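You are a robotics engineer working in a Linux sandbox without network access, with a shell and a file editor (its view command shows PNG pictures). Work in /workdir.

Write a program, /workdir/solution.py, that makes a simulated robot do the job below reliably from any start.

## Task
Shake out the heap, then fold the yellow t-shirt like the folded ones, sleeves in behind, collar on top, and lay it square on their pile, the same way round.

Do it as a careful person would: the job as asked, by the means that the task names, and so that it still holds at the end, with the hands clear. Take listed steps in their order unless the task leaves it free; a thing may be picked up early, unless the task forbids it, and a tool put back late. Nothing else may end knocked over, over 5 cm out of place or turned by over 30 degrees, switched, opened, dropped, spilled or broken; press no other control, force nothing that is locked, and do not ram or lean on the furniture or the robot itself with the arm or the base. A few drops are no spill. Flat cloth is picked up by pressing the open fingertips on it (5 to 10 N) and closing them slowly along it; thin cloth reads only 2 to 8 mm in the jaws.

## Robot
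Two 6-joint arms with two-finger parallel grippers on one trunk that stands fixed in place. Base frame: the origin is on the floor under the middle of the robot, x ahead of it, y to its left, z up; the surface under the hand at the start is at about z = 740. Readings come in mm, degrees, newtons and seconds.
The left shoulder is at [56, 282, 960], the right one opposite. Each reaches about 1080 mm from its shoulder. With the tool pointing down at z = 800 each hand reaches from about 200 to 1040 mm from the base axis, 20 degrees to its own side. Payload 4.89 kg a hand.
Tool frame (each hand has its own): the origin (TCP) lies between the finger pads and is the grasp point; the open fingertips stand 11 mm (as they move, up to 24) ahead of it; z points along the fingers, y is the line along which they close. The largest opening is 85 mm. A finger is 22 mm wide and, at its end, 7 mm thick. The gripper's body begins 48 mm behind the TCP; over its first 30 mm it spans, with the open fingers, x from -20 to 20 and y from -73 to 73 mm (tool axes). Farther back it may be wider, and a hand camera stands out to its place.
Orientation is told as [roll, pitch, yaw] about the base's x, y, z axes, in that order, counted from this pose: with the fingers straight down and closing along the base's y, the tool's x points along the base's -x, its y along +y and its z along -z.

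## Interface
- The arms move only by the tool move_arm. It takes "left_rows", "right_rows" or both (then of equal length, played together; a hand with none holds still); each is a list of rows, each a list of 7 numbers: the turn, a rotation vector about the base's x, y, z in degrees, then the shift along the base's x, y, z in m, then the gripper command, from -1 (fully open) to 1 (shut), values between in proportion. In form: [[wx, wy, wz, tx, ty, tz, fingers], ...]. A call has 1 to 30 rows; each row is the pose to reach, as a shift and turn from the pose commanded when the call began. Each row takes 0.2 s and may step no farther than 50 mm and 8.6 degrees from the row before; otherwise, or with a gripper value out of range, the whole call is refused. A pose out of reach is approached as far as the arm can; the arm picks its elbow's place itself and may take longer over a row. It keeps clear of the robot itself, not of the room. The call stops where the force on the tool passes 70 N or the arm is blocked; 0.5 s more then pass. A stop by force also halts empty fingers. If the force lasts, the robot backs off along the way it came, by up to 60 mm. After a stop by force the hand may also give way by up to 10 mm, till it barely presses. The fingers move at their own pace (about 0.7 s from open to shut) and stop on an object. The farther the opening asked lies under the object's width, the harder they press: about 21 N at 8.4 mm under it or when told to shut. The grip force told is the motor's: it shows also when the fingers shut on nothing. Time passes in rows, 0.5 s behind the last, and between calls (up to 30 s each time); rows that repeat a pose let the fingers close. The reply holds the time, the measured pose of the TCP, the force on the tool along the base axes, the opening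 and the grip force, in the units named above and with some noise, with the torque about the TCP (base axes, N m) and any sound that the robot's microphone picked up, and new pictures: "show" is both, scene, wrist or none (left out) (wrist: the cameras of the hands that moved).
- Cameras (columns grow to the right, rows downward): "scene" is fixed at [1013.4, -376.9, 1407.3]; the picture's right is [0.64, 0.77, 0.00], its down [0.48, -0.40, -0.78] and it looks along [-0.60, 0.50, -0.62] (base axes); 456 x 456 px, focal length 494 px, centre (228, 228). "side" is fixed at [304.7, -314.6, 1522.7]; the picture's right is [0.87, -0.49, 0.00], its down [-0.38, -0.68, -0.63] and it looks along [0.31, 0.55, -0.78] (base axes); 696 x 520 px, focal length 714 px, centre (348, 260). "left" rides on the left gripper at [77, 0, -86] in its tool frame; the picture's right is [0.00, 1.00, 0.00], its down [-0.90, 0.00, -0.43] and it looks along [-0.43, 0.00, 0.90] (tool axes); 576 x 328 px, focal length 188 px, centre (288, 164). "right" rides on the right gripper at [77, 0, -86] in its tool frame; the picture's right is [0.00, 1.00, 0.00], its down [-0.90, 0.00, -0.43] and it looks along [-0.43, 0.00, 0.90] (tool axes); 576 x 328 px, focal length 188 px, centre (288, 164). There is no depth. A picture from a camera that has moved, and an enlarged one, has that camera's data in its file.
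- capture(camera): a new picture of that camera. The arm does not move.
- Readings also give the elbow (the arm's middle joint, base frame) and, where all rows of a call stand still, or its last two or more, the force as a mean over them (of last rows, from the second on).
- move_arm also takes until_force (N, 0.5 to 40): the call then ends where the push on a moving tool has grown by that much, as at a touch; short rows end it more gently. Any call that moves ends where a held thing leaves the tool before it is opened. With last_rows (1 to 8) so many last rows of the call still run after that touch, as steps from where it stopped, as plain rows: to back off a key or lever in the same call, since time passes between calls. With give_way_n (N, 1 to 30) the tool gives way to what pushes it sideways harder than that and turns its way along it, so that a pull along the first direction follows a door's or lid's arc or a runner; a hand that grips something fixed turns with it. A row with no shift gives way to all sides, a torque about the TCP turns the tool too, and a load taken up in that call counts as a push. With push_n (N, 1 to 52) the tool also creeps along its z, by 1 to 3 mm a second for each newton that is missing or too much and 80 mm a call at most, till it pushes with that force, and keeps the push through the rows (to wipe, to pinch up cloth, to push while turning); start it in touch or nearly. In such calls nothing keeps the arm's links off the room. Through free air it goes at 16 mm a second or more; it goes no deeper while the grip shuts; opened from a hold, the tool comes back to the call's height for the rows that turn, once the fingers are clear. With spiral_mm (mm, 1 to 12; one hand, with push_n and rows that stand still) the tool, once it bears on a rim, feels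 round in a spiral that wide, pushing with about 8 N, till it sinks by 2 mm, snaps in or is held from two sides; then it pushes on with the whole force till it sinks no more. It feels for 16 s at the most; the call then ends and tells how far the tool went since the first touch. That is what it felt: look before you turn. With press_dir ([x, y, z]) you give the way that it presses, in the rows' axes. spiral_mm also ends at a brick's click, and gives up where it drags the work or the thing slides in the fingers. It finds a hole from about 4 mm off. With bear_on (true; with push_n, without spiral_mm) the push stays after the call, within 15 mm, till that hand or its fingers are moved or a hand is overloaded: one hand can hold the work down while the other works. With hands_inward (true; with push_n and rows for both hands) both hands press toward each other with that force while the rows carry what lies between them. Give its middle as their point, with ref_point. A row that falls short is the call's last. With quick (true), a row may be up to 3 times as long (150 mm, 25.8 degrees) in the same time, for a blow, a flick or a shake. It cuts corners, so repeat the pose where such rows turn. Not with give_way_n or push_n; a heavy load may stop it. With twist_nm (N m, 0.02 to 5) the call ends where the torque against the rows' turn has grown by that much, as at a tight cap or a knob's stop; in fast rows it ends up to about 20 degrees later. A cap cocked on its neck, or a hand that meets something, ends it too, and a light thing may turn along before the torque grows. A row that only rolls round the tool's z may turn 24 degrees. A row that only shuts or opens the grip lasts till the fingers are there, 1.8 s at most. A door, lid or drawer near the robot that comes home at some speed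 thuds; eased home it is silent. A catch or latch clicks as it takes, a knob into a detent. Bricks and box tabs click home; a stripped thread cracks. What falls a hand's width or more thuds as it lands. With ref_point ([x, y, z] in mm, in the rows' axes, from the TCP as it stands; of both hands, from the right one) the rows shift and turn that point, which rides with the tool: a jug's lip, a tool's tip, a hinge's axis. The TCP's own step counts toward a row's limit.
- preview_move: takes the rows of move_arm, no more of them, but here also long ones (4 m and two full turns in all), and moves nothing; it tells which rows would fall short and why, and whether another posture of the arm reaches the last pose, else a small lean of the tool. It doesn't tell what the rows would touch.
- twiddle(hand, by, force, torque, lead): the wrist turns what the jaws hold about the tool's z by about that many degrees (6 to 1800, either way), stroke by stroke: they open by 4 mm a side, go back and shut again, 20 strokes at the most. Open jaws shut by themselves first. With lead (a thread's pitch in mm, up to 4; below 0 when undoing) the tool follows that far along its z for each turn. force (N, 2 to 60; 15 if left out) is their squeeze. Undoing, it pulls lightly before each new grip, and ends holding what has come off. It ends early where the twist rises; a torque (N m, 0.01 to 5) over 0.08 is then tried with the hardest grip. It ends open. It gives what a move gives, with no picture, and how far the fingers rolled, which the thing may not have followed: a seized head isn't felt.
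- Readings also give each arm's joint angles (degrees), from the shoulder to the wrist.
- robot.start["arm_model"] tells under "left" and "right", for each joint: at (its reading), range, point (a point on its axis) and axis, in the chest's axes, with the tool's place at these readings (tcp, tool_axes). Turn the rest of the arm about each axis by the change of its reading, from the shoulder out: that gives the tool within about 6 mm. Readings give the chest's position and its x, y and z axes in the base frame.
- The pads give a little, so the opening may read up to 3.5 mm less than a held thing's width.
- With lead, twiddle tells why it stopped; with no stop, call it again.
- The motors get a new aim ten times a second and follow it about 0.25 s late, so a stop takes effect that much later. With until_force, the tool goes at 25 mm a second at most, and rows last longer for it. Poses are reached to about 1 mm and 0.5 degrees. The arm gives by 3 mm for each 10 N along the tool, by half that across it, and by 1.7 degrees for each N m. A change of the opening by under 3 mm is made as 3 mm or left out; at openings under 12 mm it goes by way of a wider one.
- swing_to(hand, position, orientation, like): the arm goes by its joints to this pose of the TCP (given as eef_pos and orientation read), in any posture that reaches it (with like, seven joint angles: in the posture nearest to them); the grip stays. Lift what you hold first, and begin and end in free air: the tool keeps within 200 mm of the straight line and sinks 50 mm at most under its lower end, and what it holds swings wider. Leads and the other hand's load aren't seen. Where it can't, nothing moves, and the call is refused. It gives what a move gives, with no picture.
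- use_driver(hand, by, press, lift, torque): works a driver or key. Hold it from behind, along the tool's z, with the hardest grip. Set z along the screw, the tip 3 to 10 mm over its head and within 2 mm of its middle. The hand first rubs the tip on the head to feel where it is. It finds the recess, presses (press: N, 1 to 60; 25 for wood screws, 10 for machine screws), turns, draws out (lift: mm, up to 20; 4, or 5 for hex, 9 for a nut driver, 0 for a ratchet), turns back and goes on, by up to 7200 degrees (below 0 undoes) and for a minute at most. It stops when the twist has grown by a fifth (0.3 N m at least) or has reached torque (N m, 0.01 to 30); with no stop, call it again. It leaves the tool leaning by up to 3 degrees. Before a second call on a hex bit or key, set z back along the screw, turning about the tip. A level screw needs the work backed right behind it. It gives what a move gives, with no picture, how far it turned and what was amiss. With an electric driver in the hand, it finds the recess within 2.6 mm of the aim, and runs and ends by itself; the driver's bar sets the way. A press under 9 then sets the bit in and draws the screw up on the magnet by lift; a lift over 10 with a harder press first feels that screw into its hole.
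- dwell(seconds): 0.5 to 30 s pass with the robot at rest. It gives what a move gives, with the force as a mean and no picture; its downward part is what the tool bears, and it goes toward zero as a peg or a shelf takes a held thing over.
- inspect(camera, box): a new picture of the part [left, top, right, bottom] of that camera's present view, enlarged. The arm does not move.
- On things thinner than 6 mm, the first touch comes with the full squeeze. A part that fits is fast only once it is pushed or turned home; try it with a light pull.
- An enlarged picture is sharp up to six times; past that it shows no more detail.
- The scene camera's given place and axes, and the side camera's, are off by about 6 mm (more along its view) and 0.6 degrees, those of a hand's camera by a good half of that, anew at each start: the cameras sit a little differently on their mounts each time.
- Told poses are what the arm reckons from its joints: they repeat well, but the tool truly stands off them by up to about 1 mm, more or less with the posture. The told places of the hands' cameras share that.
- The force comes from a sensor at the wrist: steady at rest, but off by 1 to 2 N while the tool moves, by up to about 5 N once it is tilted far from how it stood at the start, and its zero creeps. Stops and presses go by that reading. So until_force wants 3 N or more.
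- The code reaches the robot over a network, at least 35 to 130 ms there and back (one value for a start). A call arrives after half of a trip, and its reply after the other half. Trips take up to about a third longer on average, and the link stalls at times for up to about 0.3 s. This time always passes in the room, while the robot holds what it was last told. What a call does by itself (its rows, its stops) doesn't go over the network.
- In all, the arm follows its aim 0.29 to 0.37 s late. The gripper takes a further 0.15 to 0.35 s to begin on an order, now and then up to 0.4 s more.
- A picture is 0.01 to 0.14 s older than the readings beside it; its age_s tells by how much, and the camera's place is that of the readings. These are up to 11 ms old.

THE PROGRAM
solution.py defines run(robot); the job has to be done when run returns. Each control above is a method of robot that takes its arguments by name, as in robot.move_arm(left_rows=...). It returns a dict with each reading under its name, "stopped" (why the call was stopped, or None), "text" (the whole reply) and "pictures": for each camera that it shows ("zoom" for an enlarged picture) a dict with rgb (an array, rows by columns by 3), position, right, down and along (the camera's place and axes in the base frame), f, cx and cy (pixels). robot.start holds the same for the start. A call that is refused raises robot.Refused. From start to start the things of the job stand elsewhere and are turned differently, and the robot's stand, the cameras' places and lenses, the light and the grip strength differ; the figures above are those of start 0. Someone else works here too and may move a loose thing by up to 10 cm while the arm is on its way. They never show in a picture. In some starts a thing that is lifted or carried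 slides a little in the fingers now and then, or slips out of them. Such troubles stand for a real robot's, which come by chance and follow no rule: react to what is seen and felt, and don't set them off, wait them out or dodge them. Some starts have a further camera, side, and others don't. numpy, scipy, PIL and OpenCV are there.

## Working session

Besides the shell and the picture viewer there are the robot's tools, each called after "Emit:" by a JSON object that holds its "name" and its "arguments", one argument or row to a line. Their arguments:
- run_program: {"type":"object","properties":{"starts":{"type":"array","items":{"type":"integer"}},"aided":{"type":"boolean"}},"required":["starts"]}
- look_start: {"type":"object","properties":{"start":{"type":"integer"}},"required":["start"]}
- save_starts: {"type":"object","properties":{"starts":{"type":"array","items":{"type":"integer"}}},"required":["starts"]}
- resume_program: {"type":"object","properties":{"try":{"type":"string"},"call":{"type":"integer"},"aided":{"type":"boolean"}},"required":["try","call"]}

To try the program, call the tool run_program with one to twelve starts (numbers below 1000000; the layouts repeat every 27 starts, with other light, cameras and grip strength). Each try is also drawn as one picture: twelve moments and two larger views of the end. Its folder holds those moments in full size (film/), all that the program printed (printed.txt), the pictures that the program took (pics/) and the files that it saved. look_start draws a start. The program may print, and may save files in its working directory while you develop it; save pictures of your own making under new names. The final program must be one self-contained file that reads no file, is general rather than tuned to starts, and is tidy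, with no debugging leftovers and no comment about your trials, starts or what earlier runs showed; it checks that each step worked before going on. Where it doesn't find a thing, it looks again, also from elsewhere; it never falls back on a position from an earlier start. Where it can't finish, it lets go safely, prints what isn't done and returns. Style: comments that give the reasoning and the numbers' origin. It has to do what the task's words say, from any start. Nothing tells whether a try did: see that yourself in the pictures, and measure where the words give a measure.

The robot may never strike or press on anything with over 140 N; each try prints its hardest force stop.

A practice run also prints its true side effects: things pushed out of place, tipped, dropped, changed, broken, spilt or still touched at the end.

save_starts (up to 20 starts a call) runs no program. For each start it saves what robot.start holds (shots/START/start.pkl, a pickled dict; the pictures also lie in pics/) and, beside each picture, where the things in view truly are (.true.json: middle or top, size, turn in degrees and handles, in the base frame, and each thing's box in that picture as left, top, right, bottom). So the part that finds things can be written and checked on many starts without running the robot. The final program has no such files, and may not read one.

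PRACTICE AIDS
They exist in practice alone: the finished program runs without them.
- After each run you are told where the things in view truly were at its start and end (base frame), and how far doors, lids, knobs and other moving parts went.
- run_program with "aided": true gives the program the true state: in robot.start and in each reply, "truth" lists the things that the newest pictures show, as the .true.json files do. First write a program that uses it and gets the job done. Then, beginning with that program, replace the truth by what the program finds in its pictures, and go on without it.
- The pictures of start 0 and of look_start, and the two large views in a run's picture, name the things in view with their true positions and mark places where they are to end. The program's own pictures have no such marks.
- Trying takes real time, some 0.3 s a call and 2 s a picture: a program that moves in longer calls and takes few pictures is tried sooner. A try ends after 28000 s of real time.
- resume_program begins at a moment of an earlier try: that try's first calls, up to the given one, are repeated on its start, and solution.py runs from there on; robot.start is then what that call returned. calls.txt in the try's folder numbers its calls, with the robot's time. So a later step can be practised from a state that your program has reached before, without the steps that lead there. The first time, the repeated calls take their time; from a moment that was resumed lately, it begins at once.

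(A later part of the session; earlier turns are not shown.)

View /workdir/dev/o.png

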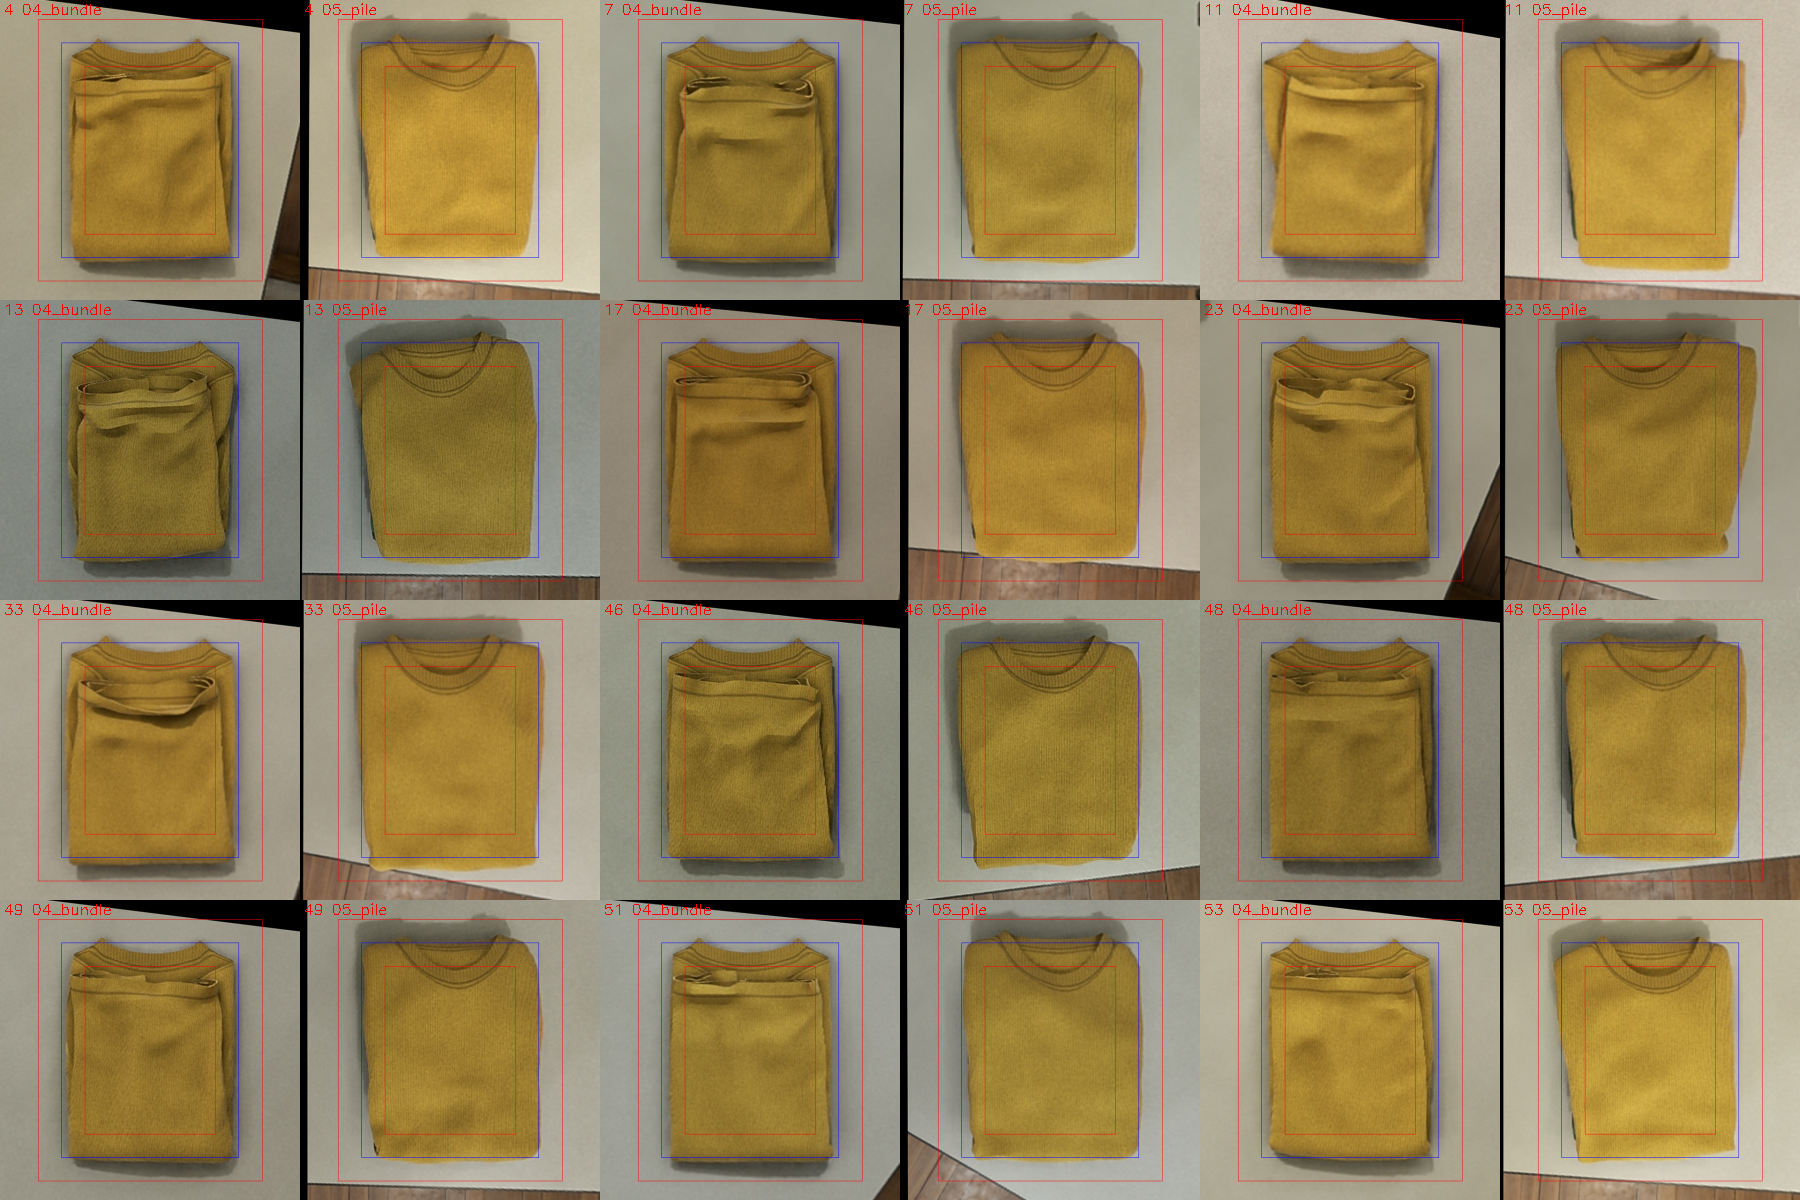

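```bash
cd /workdir; cat dev/b.sh; wc -l dev/src/*; cat dev/src/a_base.py
```

```text
#!/bin/bash
cd /workdir/dev/src; cat a_base.py b_vision.py c_plans.py d_job.py z_dbg.py "$@" > /workdir/solution.py; cd /workdir; python3 -m py_compile solution.py && echo built
   226 dev/src/a_base.py
   226 dev/src/b_vision.py
   260 dev/src/c_job.py
   260 dev/src/c_job_old.py
   159 dev/src/c_plans.py
   441 dev/src/d_job.py
    16 dev/src/t1.py
    22 dev/src/t10.py
    21 dev/src/t11.py
    12 dev/src/t12.py
    12 dev/src/t13.py
    19 dev/src/t14.py
    14 dev/src/t2.py
    76 dev/src/t3.py
   121 dev/src/t4.py
    52 dev/src/t5.py
    59 dev/src/t6.py
    12 dev/src/t7.py
    22 dev/src/t8.py
    19 dev/src/t9.py
     1 dev/src/v.py
   113 dev/src/z_dbg.py
  2163 total
"""Folds the yellow t-shirt and lays it on the pile of folded ones.

Lengths are mm, angles degrees, forces N. Each garment has its own frame: v runs towards its collar,
u to the right of that.
"""
from collections import namedtuple
from itertools import chain

import cv2
import numpy as np
from scipy.optimize import least_squares
from scipy.spatial import cKDTree
from scipy.spatial.transform import Rotation

UP = np.array([0., 0., 1.])
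HANDS = ('left', 'right')
OPEN = 85.              # the jaws' largest opening
TABLE_TOLD = 740.       # the height given for the top; a touch measures it


class Trouble(Exception):
    """A step did not work and cannot be put right."""


class Miss(Trouble):
    """A step was broken off, but may work after a new look."""


class Slip(Trouble):
    """The cloth left the fingers on its way; a look has to tell what became of it."""


# ---------------------------------------------------------------- geometry

def wrap(angle):
    return (angle + 180.) % 360. - 180.


def turn(axis, angle):
    return Rotation.from_rotvec(np.radians(angle) * np.asarray(axis) / np.linalg.norm(axis)).as_matrix()


def down(yaw):
    """Tool axes with the fingers down. They close across the heading yaw; the camera trails behind."""
    return turn(UP, yaw) @ np.diag([-1., 1., -1.])


def heading(vector):
    return np.degrees(np.arctan2(vector[1], vector[0]))


class Frame:
    """A place on the table, with v along the heading yaw."""

    def __init__(self, origin, yaw):
        self.origin = np.array([origin[0], origin[1], 0.])
        self.yaw = wrap(yaw)
        self.v = turn(UP, yaw)[:, 0]
        self.u = np.cross(self.v, UP)

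    def __call__(self, u, v, z=0.):
        return self.origin + u * self.u + v * self.v + z * UP

    def local(self, points):
        return (np.asarray(points)[..., :2] - self.origin[:2]) @ np.stack([self.u[:2], self.v[:2]], 1)

    def world(self, points):
        return self.origin[:2] + np.asarray(points) @ np.stack([self.u[:2], self.v[:2]])

    def moved(self, u=0., v=0., yaw=0.):
        return Frame(self(u, v), self.yaw + yaw)


# ---------------------------------------------------------------- arms

# tip is the point midway between the fingertips, since it is they that meet the table and the cloth.
Pose = namedtuple('Pose', 'tip axes gap')

# From the arm model: each arm turns about an upright axis here, and its wrist lies 134 mm inboard of it.
ARM_BASE = {'left': np.array([60., 420., 960.]), 'right': np.array([60., -420., 960.])}
WRIST_ASIDE = {'left': -134., 'right': 134.}
ARM_LENGTH = 803.       # upper arm and forearm make 817; the rest keeps the elbow from locking


def overhang(gap):
    """How far the fingertips stand ahead of the TCP: 11 when open, 24 when shut, on links 57 long."""
    return np.sqrt(57.15 ** 2 - (gap / 2 - 5) ** 2) - 32.9


def tcp(pose):
    return pose.tip - overhang(pose.gap) * pose.axes[:, 2]


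def shortfall(hand, pose):
    """By how much the arm is too short for the pose; below zero it reaches."""
    along = pose.axes[:, 2]
    wrist = tcp(pose) - 242. * along - ARM_BASE[hand]       # the last two axes cross 242 behind the TCP
    swing = np.radians(heading(wrist)) - np.arcsin(WRIST_ASIDE[hand] / max(np.hypot(*wrist[:2]), 135.))
    ahead = np.array([np.cos(swing), np.sin(swing), 0.])
    link = np.cross(along, np.cross(UP, ahead))
    forearm_end = wrist - 100. * link / np.linalg.norm(link)    # and the forearm ends 100 from there
    return np.hypot(forearm_end @ ahead, forearm_end[2]) - ARM_LENGTH


def shifted(plan, by):
    """A plan holds a way, a list of poses, for each hand."""
    return {hand: [pose._replace(tip=pose.tip + by) for pose in way] for hand, way in plan.items()}


def part(plan, start, stop=None):
    return {hand: way[start:stop] for hand, way in plan.items()}


def worst_shortfall(plan):
    return max(shortfall(hand, pose) for hand, way in plan.items() for pose in way)


def least_shift(plans, direction, limit):
    """How far the plans have to be shifted so that all of them are within reach, or as nearly as can be."""
    return min(np.arange(0., limit + 1, 5.),
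               key=lambda far: max(0., *(worst_shortfall(shifted(plan, far * direction)) for plan in plans)))


def within_reach(hand, pose):
    """The pose, drawn back towards the arm's base as far as it has to be."""
    inward = Frame(pose.tip, heading(ARM_BASE[hand] - pose.tip)).v
    for _ in range(100):
        if shortfall(hand, pose) <= 0:
            break
        pose = pose._replace(tip=pose.tip + 5 * inward)
    return pose


class Arms:
    """Plays paths of poses as rows, and keeps track of the commanded pose that rows count from."""

    def __init__(self, robot):
        self.robot = robot
        self.reading = robot.start
        self.aim = {}
        for hand in HANDS:
            holding = self.reading[hand + '_finger_force'] > 2
            self.aim[hand] = self.measured(hand, 0. if holding else min(self.gap(hand), OPEN))

    def gap(self, hand):
        return self.reading[hand + '_finger_gap']

    def force(self, hand):
        return np.array(self.reading[hand + '_ft_force'])

    def measured(self, hand, gap=None):
        gap = self.aim[hand].gap if gap is None else gap
        axes = Rotation.from_euler('xyz', self.reading[hand + '_orientation'], degrees=True).as_matrix() @ down(0)
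        return Pose(np.array(self.reading[hand + '_eef_pos']) + overhang(gap) * axes[:, 2], axes, gap)

    def shifted(self, hand, by=0., gap=None):
        aim = self.aim[hand]
        return Pose(aim.tip + by, aim.axes, aim.gap if gap is None else gap)

    def move(self, ways, step=44., **options):
        """Takes the hands through their lists of poses, in step with each other and at most step a row.

        Returns whether they got to the end.
        """
        at = {hand: self.aim[hand] for hand in ways}
        rows = []
        for index in range(max(len(way) for way in ways.values())):
            to = {hand: way[min(index, len(way) - 1)] for hand, way in ways.items()}
            turns = {hand: Rotation.from_matrix(to[hand].axes @ at[hand].axes.T).as_rotvec() for hand in ways}
            count = max(max(np.linalg.norm(to[hand].tip - at[hand].tip) / step,
                            np.linalg.norm(tcp(to[hand]) - tcp(at[hand])) / max(step, 47.),
                            np.degrees(np.linalg.norm(turns[hand])) / 8.4, 1.) for hand in ways)
            for done in np.linspace(0, 1, int(np.ceil(count - 1e-6)) + 1)[1:]:
                rows.append({hand: Pose(at[hand].tip + done * (to[hand].tip - at[hand].tip),
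                                        Rotation.from_rotvec(done * turns[hand]).as_matrix() @ at[hand].axes,
                                        at[hand].gap + done * (to[hand].gap - at[hand].gap)) for hand in ways})
            at = to
        return all(self._play(rows[first:first + 30], options) for first in range(0, len(rows), 30))

    def _play(self, rows, options):
        call = {}
        for hand in rows[0]:
            aim = self.aim[hand]
            call[hand + '_rows'] = [
                [*Rotation.from_matrix(row[hand].axes @ aim.axes.T).as_rotvec(degrees=True).tolist(),
                 *((tcp(row[hand]) - tcp(aim)) / 1000).tolist(),
                 float(np.clip(1 - 2 * row[hand].gap / OPEN, -1, 1))] for row in rows]
        self.reading = self.robot.move_arm(**call, **options)
        arrived = not self.reading['stopped']
        for hand, goal in rows[-1].items():
            here = self.measured(hand, goal.gap)
            miss = np.linalg.norm(here.tip - goal.tip)
            if 'push_n' not in options and miss > 8:
                arrived = False
            # After a stop or a push the commanded pose is where the tool got to. High above the table
            # nothing bends the arm, so the reading also clears what error has gathered in the aim.
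            free = here.tip[2] > TABLE_TOLD + 150
            self.aim[hand] = here if free or not arrived or 'push_n' in options else goal
        return arrived

    def go(self, ways, step=44., **options):
        if not self.move(ways, step, **options):
            raise Trouble('an arm did not get where it was sent: %s' % (self.reading['stopped'] or 'out of reach'))

    def travel(self, goals, height):
        """Moves the hands to their goals through free air, at this height or above."""
        ways = {}
        for hand, goal in goals.items():
            aim = self.aim[hand]
            level = max(height, min(aim.tip[2], goal.tip[2]))
            start, end = (np.r_[tip[:2], max(tip[2], level)] for tip in (aim.tip, goal.tip))
            # The last joint has its ends behind the hand, so a wide turn goes by way of the heading ahead.
            yaws = [heading(np.cross(axes[:, 1], UP)) for axes in (aim.axes, goal.axes)]
            halfway = Rotation.from_matrix([aim.axes, goal.axes]).mean().as_matrix()
            if abs(yaws[0] - yaws[1]) > 120:
                halfway = down(np.mean(yaws))
            way = [Pose(start, aim.axes, aim.gap), Pose((start + end) / 2, halfway, goal.gap),
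                   Pose(end, goal.axes, goal.gap)]
            ways[hand] = [within_reach(hand, pose) for pose in way] + [goal]
        self.go(ways)

    def touch(self, hand, depth, force=4.):
        """Lowers the hand by at most depth till it bears on something; returns the fingertips' height."""
        if self.move({hand: [self.shifted(hand, -depth * UP)]}, step=4., until_force=force):
            raise Trouble('the fingers met nothing where a surface was expected')
        return self.aim[hand].tip[2]
```

```bash
cd /workdir; cat dev/src/b_vision.py
```

```text
# ---------------------------------------------------------------- seeing

def mirrored(half):
    return np.array(half + [(-u, v) for u, v in half[::-1]], float)


# Outlines as seen from above, right half, measured in pictures. The open shirt counts from the middle of
# its hem: hem corner, armpit, the cuff's two ends, shoulder seam, collar point, back of the neck.
SHIRT = mirrored([(166.5, 0), (166.5, 263), (203, 250), (260, 338), (145, 408), (53, 450), (25, 436)])
# A folded one counts from its middle: corner of the fold, shoulder, collar point, back of the neck.
FOLDED = mirrored([(40, -110), (76, -105), (84, -95), (89, 0), (90, 86), (62, 98), (48, 109), (20, 101)])


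def colours(picture):
    rgb = cv2.GaussianBlur(picture['rgb'].astype('f4'), (0, 0), 0.8) + 4.    # the offset calms dark grain
    return rgb[..., 0], rgb[..., 1], rgb[..., 2]


def yellowness(picture):
    """Above zero on the shirt. Ratios of colours keep in light and shade."""
    r, g, b = colours(picture)
    # The shirt scores about 0.43, the pale top and the wooden floor under 0.15; green has less red.
    return np.minimum((g - b) / g - np.abs(r - g) / r - 0.26, (r - g) / r + 0.02)


def coolness(picture):
    """Above zero on the folded shirt that tops the pile: red is its weakest colour, by about 0.3."""
    r, g, b = colours(picture)
    return np.minimum((g - r) / g - 0.16, (g - b) / g - 0.05)


def on_level(picture, pixels, z):
    """Where the rays through these pixels meet the height z."""
    rays = (np.array(picture['along'])
            + np.outer(pixels[:, 0] - picture['cx'], picture['right']) / picture['f']
            + np.outer(pixels[:, 1] - picture['cy'], picture['down']) / picture['f'])
    eye = np.array(picture['position'])
    return eye[:2] + rays[:, :2] * ((z - eye[2]) / np.minimum(rays[:, 2:], -0.05))


def clear_view(picture, wrist=True):
    """The pixels that show the room. A hand's own fingers come up to 0.14 focal lengths below the centre."""
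    clear = np.zeros(picture['rgb'].shape[:2], bool)
    clear[1:-1, 1:-1] = True
    if wrist:
        clear[int(picture['cy'] + 0.14 * picture['f']):] = False
    return clear


# edge and pixels hold the patch's outline, on the table and in the picture, without the parts where the view
# cuts it off; whole tells that there are none.
Patch = namedtuple('Patch', 'middle area edge pixels whole')


def patches(picture, score, clear, z, least=4000.):
    """The patches where score is above zero, as they would lie at height z, the largest first."""
    fine = 3        # outlines are traced at a third of a pixel
    mask = cv2.resize(score, None, fx=fine, fy=fine, interpolation=cv2.INTER_LINEAR) > 0
    clear = cv2.resize(clear.astype('u1'), None, fx=fine, fy=fine, interpolation=cv2.INTER_NEAREST)
    # Specks go; and as blurred rim pixels fail the colour test, the rest grows by two thirds of a pixel.
    mask = cv2.dilate(cv2.erode(mask.astype('u1'), np.ones((7, 7), 'u1')), np.ones((11, 11), 'u1')) & clear
    inner = cv2.erode(clear, np.ones((7, 7), 'u1'))
    found = []
    for contour in cv2.findContours(mask, cv2.RETR_EXTERNAL, cv2.CHAIN_APPROX_NONE)[0]:
        traced = contour[::2, 0]
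        pixels = (traced + 0.5) / fine
        points = on_level(picture, pixels, z)
        moments = cv2.moments(points.astype('f4'))
        if moments['m00'] > least:
            true = inner[traced[:, 1], traced[:, 0]] > 0
            middle = np.array([moments['m10'], moments['m01']]) / moments['m00']
            found.append(Patch(middle, moments['m00'], points[true], pixels[true], bool(true.all())))
    return sorted(found, key=lambda patch: -patch.area)


def along_outline(outline):
    """Points every 2 mm along a polygon, and its normals there."""
    points, normals = [], []
    for start, end in zip(outline, np.roll(outline, -1, 0)):
        length = np.linalg.norm(end - start)
        parts = np.arange(0, length, 2.) / length
        points.append(start + np.outer(parts, end - start))
        normals.append(np.tile([end[1] - start[1], start[0] - end[0]], (len(parts), 1)) / length)
    return np.concatenate(points), np.concatenate(normals)


# share is the part of the seen edge that lies on the outline, cover the part of the outline that is seen.
Fit = namedtuple('Fit', 'frame share cover error')


def fit_outline(edge, outline, guesses, near=8.):
    """Shifts and turns the outline onto the edge points, from each guess, and returns the best."""
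    points, normals = along_outline(outline)
    tree = cKDTree(points)
    some = edge[::max(1, len(edge) // 300)]
    fits = []
    for frame in guesses:
        for scale in np.geomspace(80, 4, 16):       # far points count less and less
            seen = frame.local(some)
            distance, index = tree.query(seen)
            normal = normals[index]
            weight = 1 / (1 + (distance / scale) ** 2)
            slopes = np.c_[normal, (seen[:, 0] * normal[:, 1] - seen[:, 1] * normal[:, 0]) / 100] * weight[:, None]
            gaps = np.sum((seen - points[index]) * normal, 1) * weight
            du, dv, dturn = np.linalg.solve(slopes.T @ slopes + 0.5 * np.eye(3), slopes.T @ gaps)
            frame = frame.moved(du, dv, np.degrees(dturn / 100))
        seen = frame.local(edge)
        distance = tree.query(seen)[0]
        fits.append(Fit(frame, np.mean(distance < near), np.mean(cKDTree(seen).query(points)[0] < near),
                        np.mean(np.minimum(distance, 2 * near))))
    return min(fits, key=lambda fit: fit.error)


def fit_anyhow(patch, outline):
    """Fits the outline to the patch whichever way round it lies."""
    middle = cv2.moments(outline.astype('f4'))
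    back = -middle['m01'] / middle['m00']
    return fit_outline(patch.edge, outline, [Frame(patch.middle, yaw).moved(v=back) for yaw in range(0, 360, 30)])


def remounted(picture, mount):
    """The picture's data for a camera that sits off by mount: a shift and a turn in its own axes."""
    axes = np.array([picture['right'], picture['down'], picture['along']]).T
    right, down_, along = (axes @ Rotation.from_rotvec(mount[3:], degrees=True).as_matrix()).T
    return dict(picture, position=picture['position'] + axes @ mount[:3], right=right, down=down_, along=along)


def fit_mount(views, frame, z):
    """Finds the camera's mount with which all views, pairs of picture and pixels, show one and the same shirt.

    Returns the mount and the mean distance of the seen edges from the shirt's outline.
    """
    points, normals = along_outline(SHIRT)
    tree = cKDTree(points)
    likely = np.array([4., 4., 6., 0.4, 0.4, 0.4])      # how far off a hand's camera is said to be

    def gaps(x):
        edge = np.concatenate([on_level(remounted(picture, x[3:]), pixels[::2], z) for picture, pixels in views])
        seen = frame.moved(*x[:3]).local(edge)
        index = tree.query(seen)[1]
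        return np.sum((seen - points[index]) * normals[index], 1)

    # Neighbouring edge points err together, so each counts as if it were unsure by 6 mm.
    x = least_squares(lambda x: np.r_[gaps(x) / 6., x[3:] / likely], np.zeros(9), loss='soft_l1',
                      x_scale=np.r_[1., 1., 0.2, likely], max_nfev=40).x
    return x[3:], np.abs(gaps(x)).mean()


# The outline of a partly folded shirt, in a frame along its middle line that starts at its straight end.
# widths are those at the straight end and at the collar's; bulge is the most that sticks out of its sides;
# neck is how far the far end dips between the collar's points.
Shape = namedtuple('Shape', 'frame length widths bulge neck')


def straight_side(points):
    """The line u = a + b v through the points, little swayed by a few that stick out."""
    slopes = np.c_[np.ones(len(points)), points[:, 1]]
    line = np.array([np.median(points[:, 0]), 0.])
    for scale in (20., 10., 5., 3., 3.):
        weight = 1 / (1 + ((points[:, 0] - slopes @ line) / scale) ** 2)
        line = np.linalg.lstsq(slopes * weight[:, None], points[:, 0] * weight, rcond=None)[0]
    return line


def sides(seen, low, high):
    """The leftmost and the rightmost of the edge points seen, in slices of 8 mm from v = low to high."""
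    slices = [seen[np.abs(seen[:, 1] - v) < 4] for v in np.arange(low, high, 8.)]
    slices = [points for points in slices if len(points)]
    if len(slices) < 4:
        raise Trouble('the shirt has lost its shape')
    return (np.array([points[points[:, 0].argmin()] for points in slices]),
            np.array([points[points[:, 0].argmax()] for points in slices]))


def measure_along(patch, yaw):
    """Measures a shirt with its sides folded in, taking its collar to point roughly along yaw."""
    frame = Frame(patch.middle, yaw)
    for _ in range(4):
        seen = frame.local(patch.edge)
        # The corners are rounded and the shoulders slope, so the sides are taken between them.
        left, right = sides(seen, seen[:, 1].min() + 20, seen[:, 1].max() - 35)
        offset, slope = (straight_side(left) + straight_side(right)) / 2
        frame = frame.moved(u=offset, yaw=-np.degrees(np.arctan(slope)))
    seen = frame.local(patch.edge)
    end = seen[(np.abs(seen[:, 0]) < 65) & (seen[:, 1] < 0), 1]
    frame = frame.moved(v=np.median(end) if len(end) else seen[:, 1].min())
    seen = frame.local(patch.edge)
    length = seen[:, 1].max()
    left, right = sides(seen, 20, length - 35)
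    half = (straight_side(right) - straight_side(left)) / 2
    bulge = np.max(np.abs(seen[:, 0]) - half[0] - half[1] * seen[:, 1])
    # The collar's points lie 53 to either side of the middle.
    left, middle, right = (seen[np.abs(seen[:, 0] - u) < wide, 1].max(initial=0.)
                           for u, wide in ((-53, 25), (0, 10), (53, 25)))
    return Shape(frame, length, 2 * (half[0] + half[1] * np.array([20, length - 35])), bulge,
                 (left + right) / 2 - middle)


def measure_shape(patch, yaw):
    """The same, however it is turned. Its collar is at the end with the dip, in doubt the one towards yaw."""
    _, size, angle = cv2.minAreaRect(patch.edge.astype('f4'))
    lengthwise = angle + 90 * (size[1] > size[0])
    return max((measure_along(patch, lengthwise + about) for about in (0, 180)),
               key=lambda shape: shape.neck + 3 * np.cos(np.radians(shape.frame.yaw - yaw)))


def in_picture(picture, points, z):
    """The pixels at which these points, at height z, appear."""
    rays = np.concatenate([points, np.full(points.shape[:-1] + (1,), z)], -1) - picture['position']
    depth = np.maximum(rays @ picture['along'], 1.)
    return np.stack([picture['cx'] + picture['f'] * (rays @ picture['right']) / depth,
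                     picture['cy'] + picture['f'] * (rays @ picture['down']) / depth], -1)


def edge_share(picture, score, edge, z):
    """Of those edge points that the picture should show, the part where it shows a border of the colour."""
    pixels = in_picture(picture, edge, z).astype(int)
    clear = clear_view(picture)
    inside = np.all((pixels >= 0) & (pixels < clear.shape[::-1]), 1)
    inside[inside] = clear[pixels[inside, 1], pixels[inside, 0]]
    seen = [patch.edge for patch in patches(picture, score, clear, z, 300.) if len(patch.edge)]
    if not seen or not inside.any():
        return float(not inside.any())
    return np.mean(cKDTree(np.concatenate(seen)).query(edge[inside])[0] < 12)
```

```bash
cd /workdir; cat dev/src/c_plans.py
```

```text
# ---------------------------------------------------------------- the hands' ways

# A way's first pose is where the shut fingers take the cloth; where it ends by letting go, its last three
# poses do that.

PILE_SIZE = np.array([189., 229.])      # width and length of a folded shirt on the pile

PINCH_DEPTH = 34.       # how far in from an edge it is pinched; under 24 it may slip beneath the fingers
CORNER = (SHIRT[0, 0] - PINCH_DEPTH, 25.)       # the grip on a corner of the hem
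CUFF = (218., 328.)                             # and on a cuff, in line with the shoulder

# Half the width that the sides are folded to. Both lie under half the pile's, since the cloth spreads by some
# 8 a side when it hangs; the hem's half is the narrower so that it hides under the collar's.
FOLD_AT_HEM = 74.
FOLD_AT_COLLAR = 86.
HEM_SHORT = 20.         # the hem stops this far short of the collar points, behind the shoulders
HEM_SHIFT = -3.         # and this far aside, since the side folded last spreads more than the first
HEM_DEPTH = 32.
HEM_APART = 50.
HEM_LEAN = 5.
GRIP_APART = 55.        # the folded shirt is held this far to either side of its middle
GRIP_DEPTH = 30.        # and this far in from its fold
LEAN = 46.              # the left hand's lean then; with more its camera would meet the table

# The open shirt with its left side folded in; the bend adds 6 at the hem.
HALF_FOLDED = np.r_[SHIRT[:9], [(-FOLD_AT_COLLAR, 433), (-FOLD_AT_HEM - 6, 0)]]


def letting_go(pose, away, gap=26.):
    """Opens the jaws just enough to free the cloth, and draws them off over its edge, so that it falls flat."""
    return [Pose(pose.tip + by, pose.axes, gap) for by in (0., away, 1.3 * away + 45 * UP)]


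def shaking(shirt, table):
    """Three plans: to lift the shirt by the corners of its hem, to flick it, and to draw it flat again.

    The shoulders keep to the table, since a collar or a sleeve that hangs free may land folded under.
    """
    top = 230.      # the cloth then lifts off up to the armpits
    lift, flick, spread = {}, {}, {}
    for hand, side in zip(HANDS, (-1, 1)):
        def held(rise, u=0., v=0., z=0.):
            # The hands go forward about as far as they rise, so the cloth is peeled off and not dragged.
            ahead = 1.25 * (np.hypot(rise, 60) - 60)
            return Pose(shirt(side * (CORNER[0] + u), CORNER[1] + ahead + v, table + 3 + rise + z), down(shirt.yaw), 0.)

        lift[hand] = [held(rise) for rise in np.linspace(0, top, 9)]
        # A quick row cuts corners, so each turning point counts twice.
        flick[hand] = ([held(top, v=-50, z=-70)] * 2 + [held(top)] * 2) * 3 + [held(top)] * 2
        # It ends a few mm wider and nearer than it began, which pulls the slack out.
        way = [held(top * (1 - done), 6 * done, -8 * done, 5 * done) for done in np.linspace(0, 1, 9)]
        spread[hand] = way + letting_go(way[-1], 30 * side * shirt.u + 10 * UP, 30.)
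    return lift, flick, spread


def turning_over(start, end, axes, rise, roll):
    """Carries a pinched edge from start to end along half an ellipse, while the hand rolls along by roll.

    rise is the height as a part of the half width: at 1 the cloth stays taut.
    """
    span = end - start
    hinge = np.cross(UP, span)
    half = np.linalg.norm(hinge) / 2
    return [Pose(start + span * (1 - np.cos(angle)) / 2 + rise * half * np.sin(angle) * UP,
                 turn(hinge, roll * angle / np.pi) @ axes, 0.) for angle in np.linspace(0, np.pi, 9 + int(half / 15))]


def side_fold(shirt, side, table):
    """Folds a side over the back, by its hem and its cuff; side is -1 for the left and 1 for the right."""
    # Each grip ends at its mirror image in the fold, less what the pinch and the bend take up (8 and 22).
    # The cuff also goes 10 towards the hem, and by a nearly taut arc: both draw the shoulder in.
    spots = {'right': (CORNER, (2 * FOLD_AT_HEM - CORNER[0] + 8, CORNER[1])),
             'left': (CUFF, (2 * FOLD_AT_COLLAR - CUFF[0] + 22, CUFF[1] - 10))}
    plan = {}
    for hand, (start, end) in spots.items():
        way = turning_over(shirt(side * start[0], start[1], table + 3), shirt(side * end[0], end[1], table + 15),
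                           down(shirt.yaw), 0.95, 40.)
        plan[hand] = way + letting_go(way[-1], -30 * side * shirt.u + 18 * UP, 23.)
    return plan


def hem_fold(strip, table):
    """Folds the hem up to the shoulders. The hands stand back to back, since their cameras would meet."""
    frame, depth = strip.frame, HEM_DEPTH
    end = strip.length - HEM_SHORT - depth - 22     # the pinched edge and the hem's curl reach on that far
    plan = {}
    for hand, side in zip(HANDS, (-1, 1)):
        # A low arc rolls the fold along; a taut one would drag the shirt.
        way = turning_over(frame(HEM_APART * side, depth, table + 6), frame(HEM_APART * side + HEM_SHIFT, end, table + 25),
                           turn(frame.v, HEM_LEAN * side) @ down(frame.yaw + 90 * side), 0.65, 0.)
        plan[hand] = way + letting_go(way[-1], 30 * frame.v + 2 * UP, 23.)
    return plan


def holding(hand, frame, v, z, tilt=0.):
    """The pose of a hand on the folded shirt's fold; tilt turns the hanging cloth towards lying along v.

    The left hand leans, which lengthens its reach and makes room for the right one's camera. It keeps that
    lean from pinch to release, so that it does not twist the cloth.
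    """
    axes = down(frame.yaw - 90)
    if hand == 'right':
        return Pose(frame(GRIP_APART, v, z), turn(frame.u, tilt) @ axes, 0.)
    axes = turn(frame.u, tilt) @ turn(frame.v, -LEAN) @ axes
    return Pose(frame(-GRIP_APART, v, z) - 11 * axes[:, 0], axes, 0.)      # it bears on its fingers' corners


def hanging_length(length):
    return length - GRIP_DEPTH + 20     # the cloth in the fold straightens when it hangs


def lifting(bundle, table):
    """Lifts the folded shirt by its fold, swinging over its collar so that it is hardly dragged."""
    frame = bundle.frame.moved(yaw=180)
    height = hanging_length(bundle.length) + 75     # clear of the pile
    return {hand: [holding(hand, frame, -GRIP_DEPTH - 120 * (1 - np.cos(angle)), table + 5 + height * np.sin(angle))
                   for angle in np.linspace(0, np.pi / 2, 12)] for hand in HANDS}


def putting_back(bundle, table):
    """Lays the hanging shirt down as it lay before, but 40 nearer, which leaves the hands room to draw off."""
    frame, hang = bundle.frame.moved(v=40, yaw=180), hanging_length(bundle.length)
    spots = [(-hang, hang + 80), (-hang, hang - 18), (-GRIP_DEPTH, 15)]
    ways = {hand: [holding(hand, frame, v, table + z) for v, z in spots] for hand in HANDS}
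    return {hand: way + letting_go(way[-1], (GRIP_DEPTH + 8) * frame.v + 8 * UP) for hand, way in ways.items()}


def laying(length, pile, top):
    """Lands the hanging collar at the pile's far edge, lays the rest down towards the near one, and lets go."""
    hang = hanging_length(length)
    start = PILE_SIZE[1] / 2 - 12
    end = -PILE_SIZE[1] / 2 + GRIP_DEPTH - 11       # the pinched fold springs back by about 11
    # As the hands come down as far as they go back, the cloth is neither dragged nor heaped.
    spots = [(start, hang + 38, 15), (start - 5, hang - 18, 15), (start + 0.35 * (end - start), 0.66 * hang, 15),
             (start + 0.76 * (end - start), 0.31 * hang, 20), (end, 12, 25)]
    plan = {}
    for hand in HANDS:
        way = [holding(hand, pile, v, top + z, tilt) for v, z, tilt in spots]
        # The jaws open a little upward, so that the lower finger does not dig into the pile.
        last = way[-1]._replace(tip=way[-1].tip + 4.4 * turn(pile.u, 25) @ pile.v)
        plan[hand] = way + letting_go(last, -(GRIP_DEPTH + 8) * pile.v + 8 * UP)
    return plan


def pushing(pile, goal, table):
    """The right hand's way to push the pile to the goal, down at its lowest shirt, so that all on it rides along."""
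    across, along = pile.local(goal)
    by = across * pile.u + np.clip(along, -0.6 * abs(across), 0.6 * abs(across)) * pile.v   # or the fingers slip
    far = np.linalg.norm(by)
    ahead = by / far
    # The fingers point 17 degrees to the right. That lengthens the reach for a push to the left, where their
    # sides bear, 11 from their middle; for one to the right it gets their tips in under what overhangs.
    axes = turn(pile.v, -17) @ down(pile.yaw - 90)
    # They straddle the line through the pile's middle, so the pile does not turn.
    touch = pile(0, 0, table + 7) - ahead * (PILE_SIZE[0] / 2 + (2 if across > 0 else 11)) * far / abs(across)
    return [Pose(touch + on * ahead + up * UP, axes, OPEN)
            for on, up in ((-40, 80), (-40, 0), (far, 0), (far - 30, 3), (far - 35, 90))]
```

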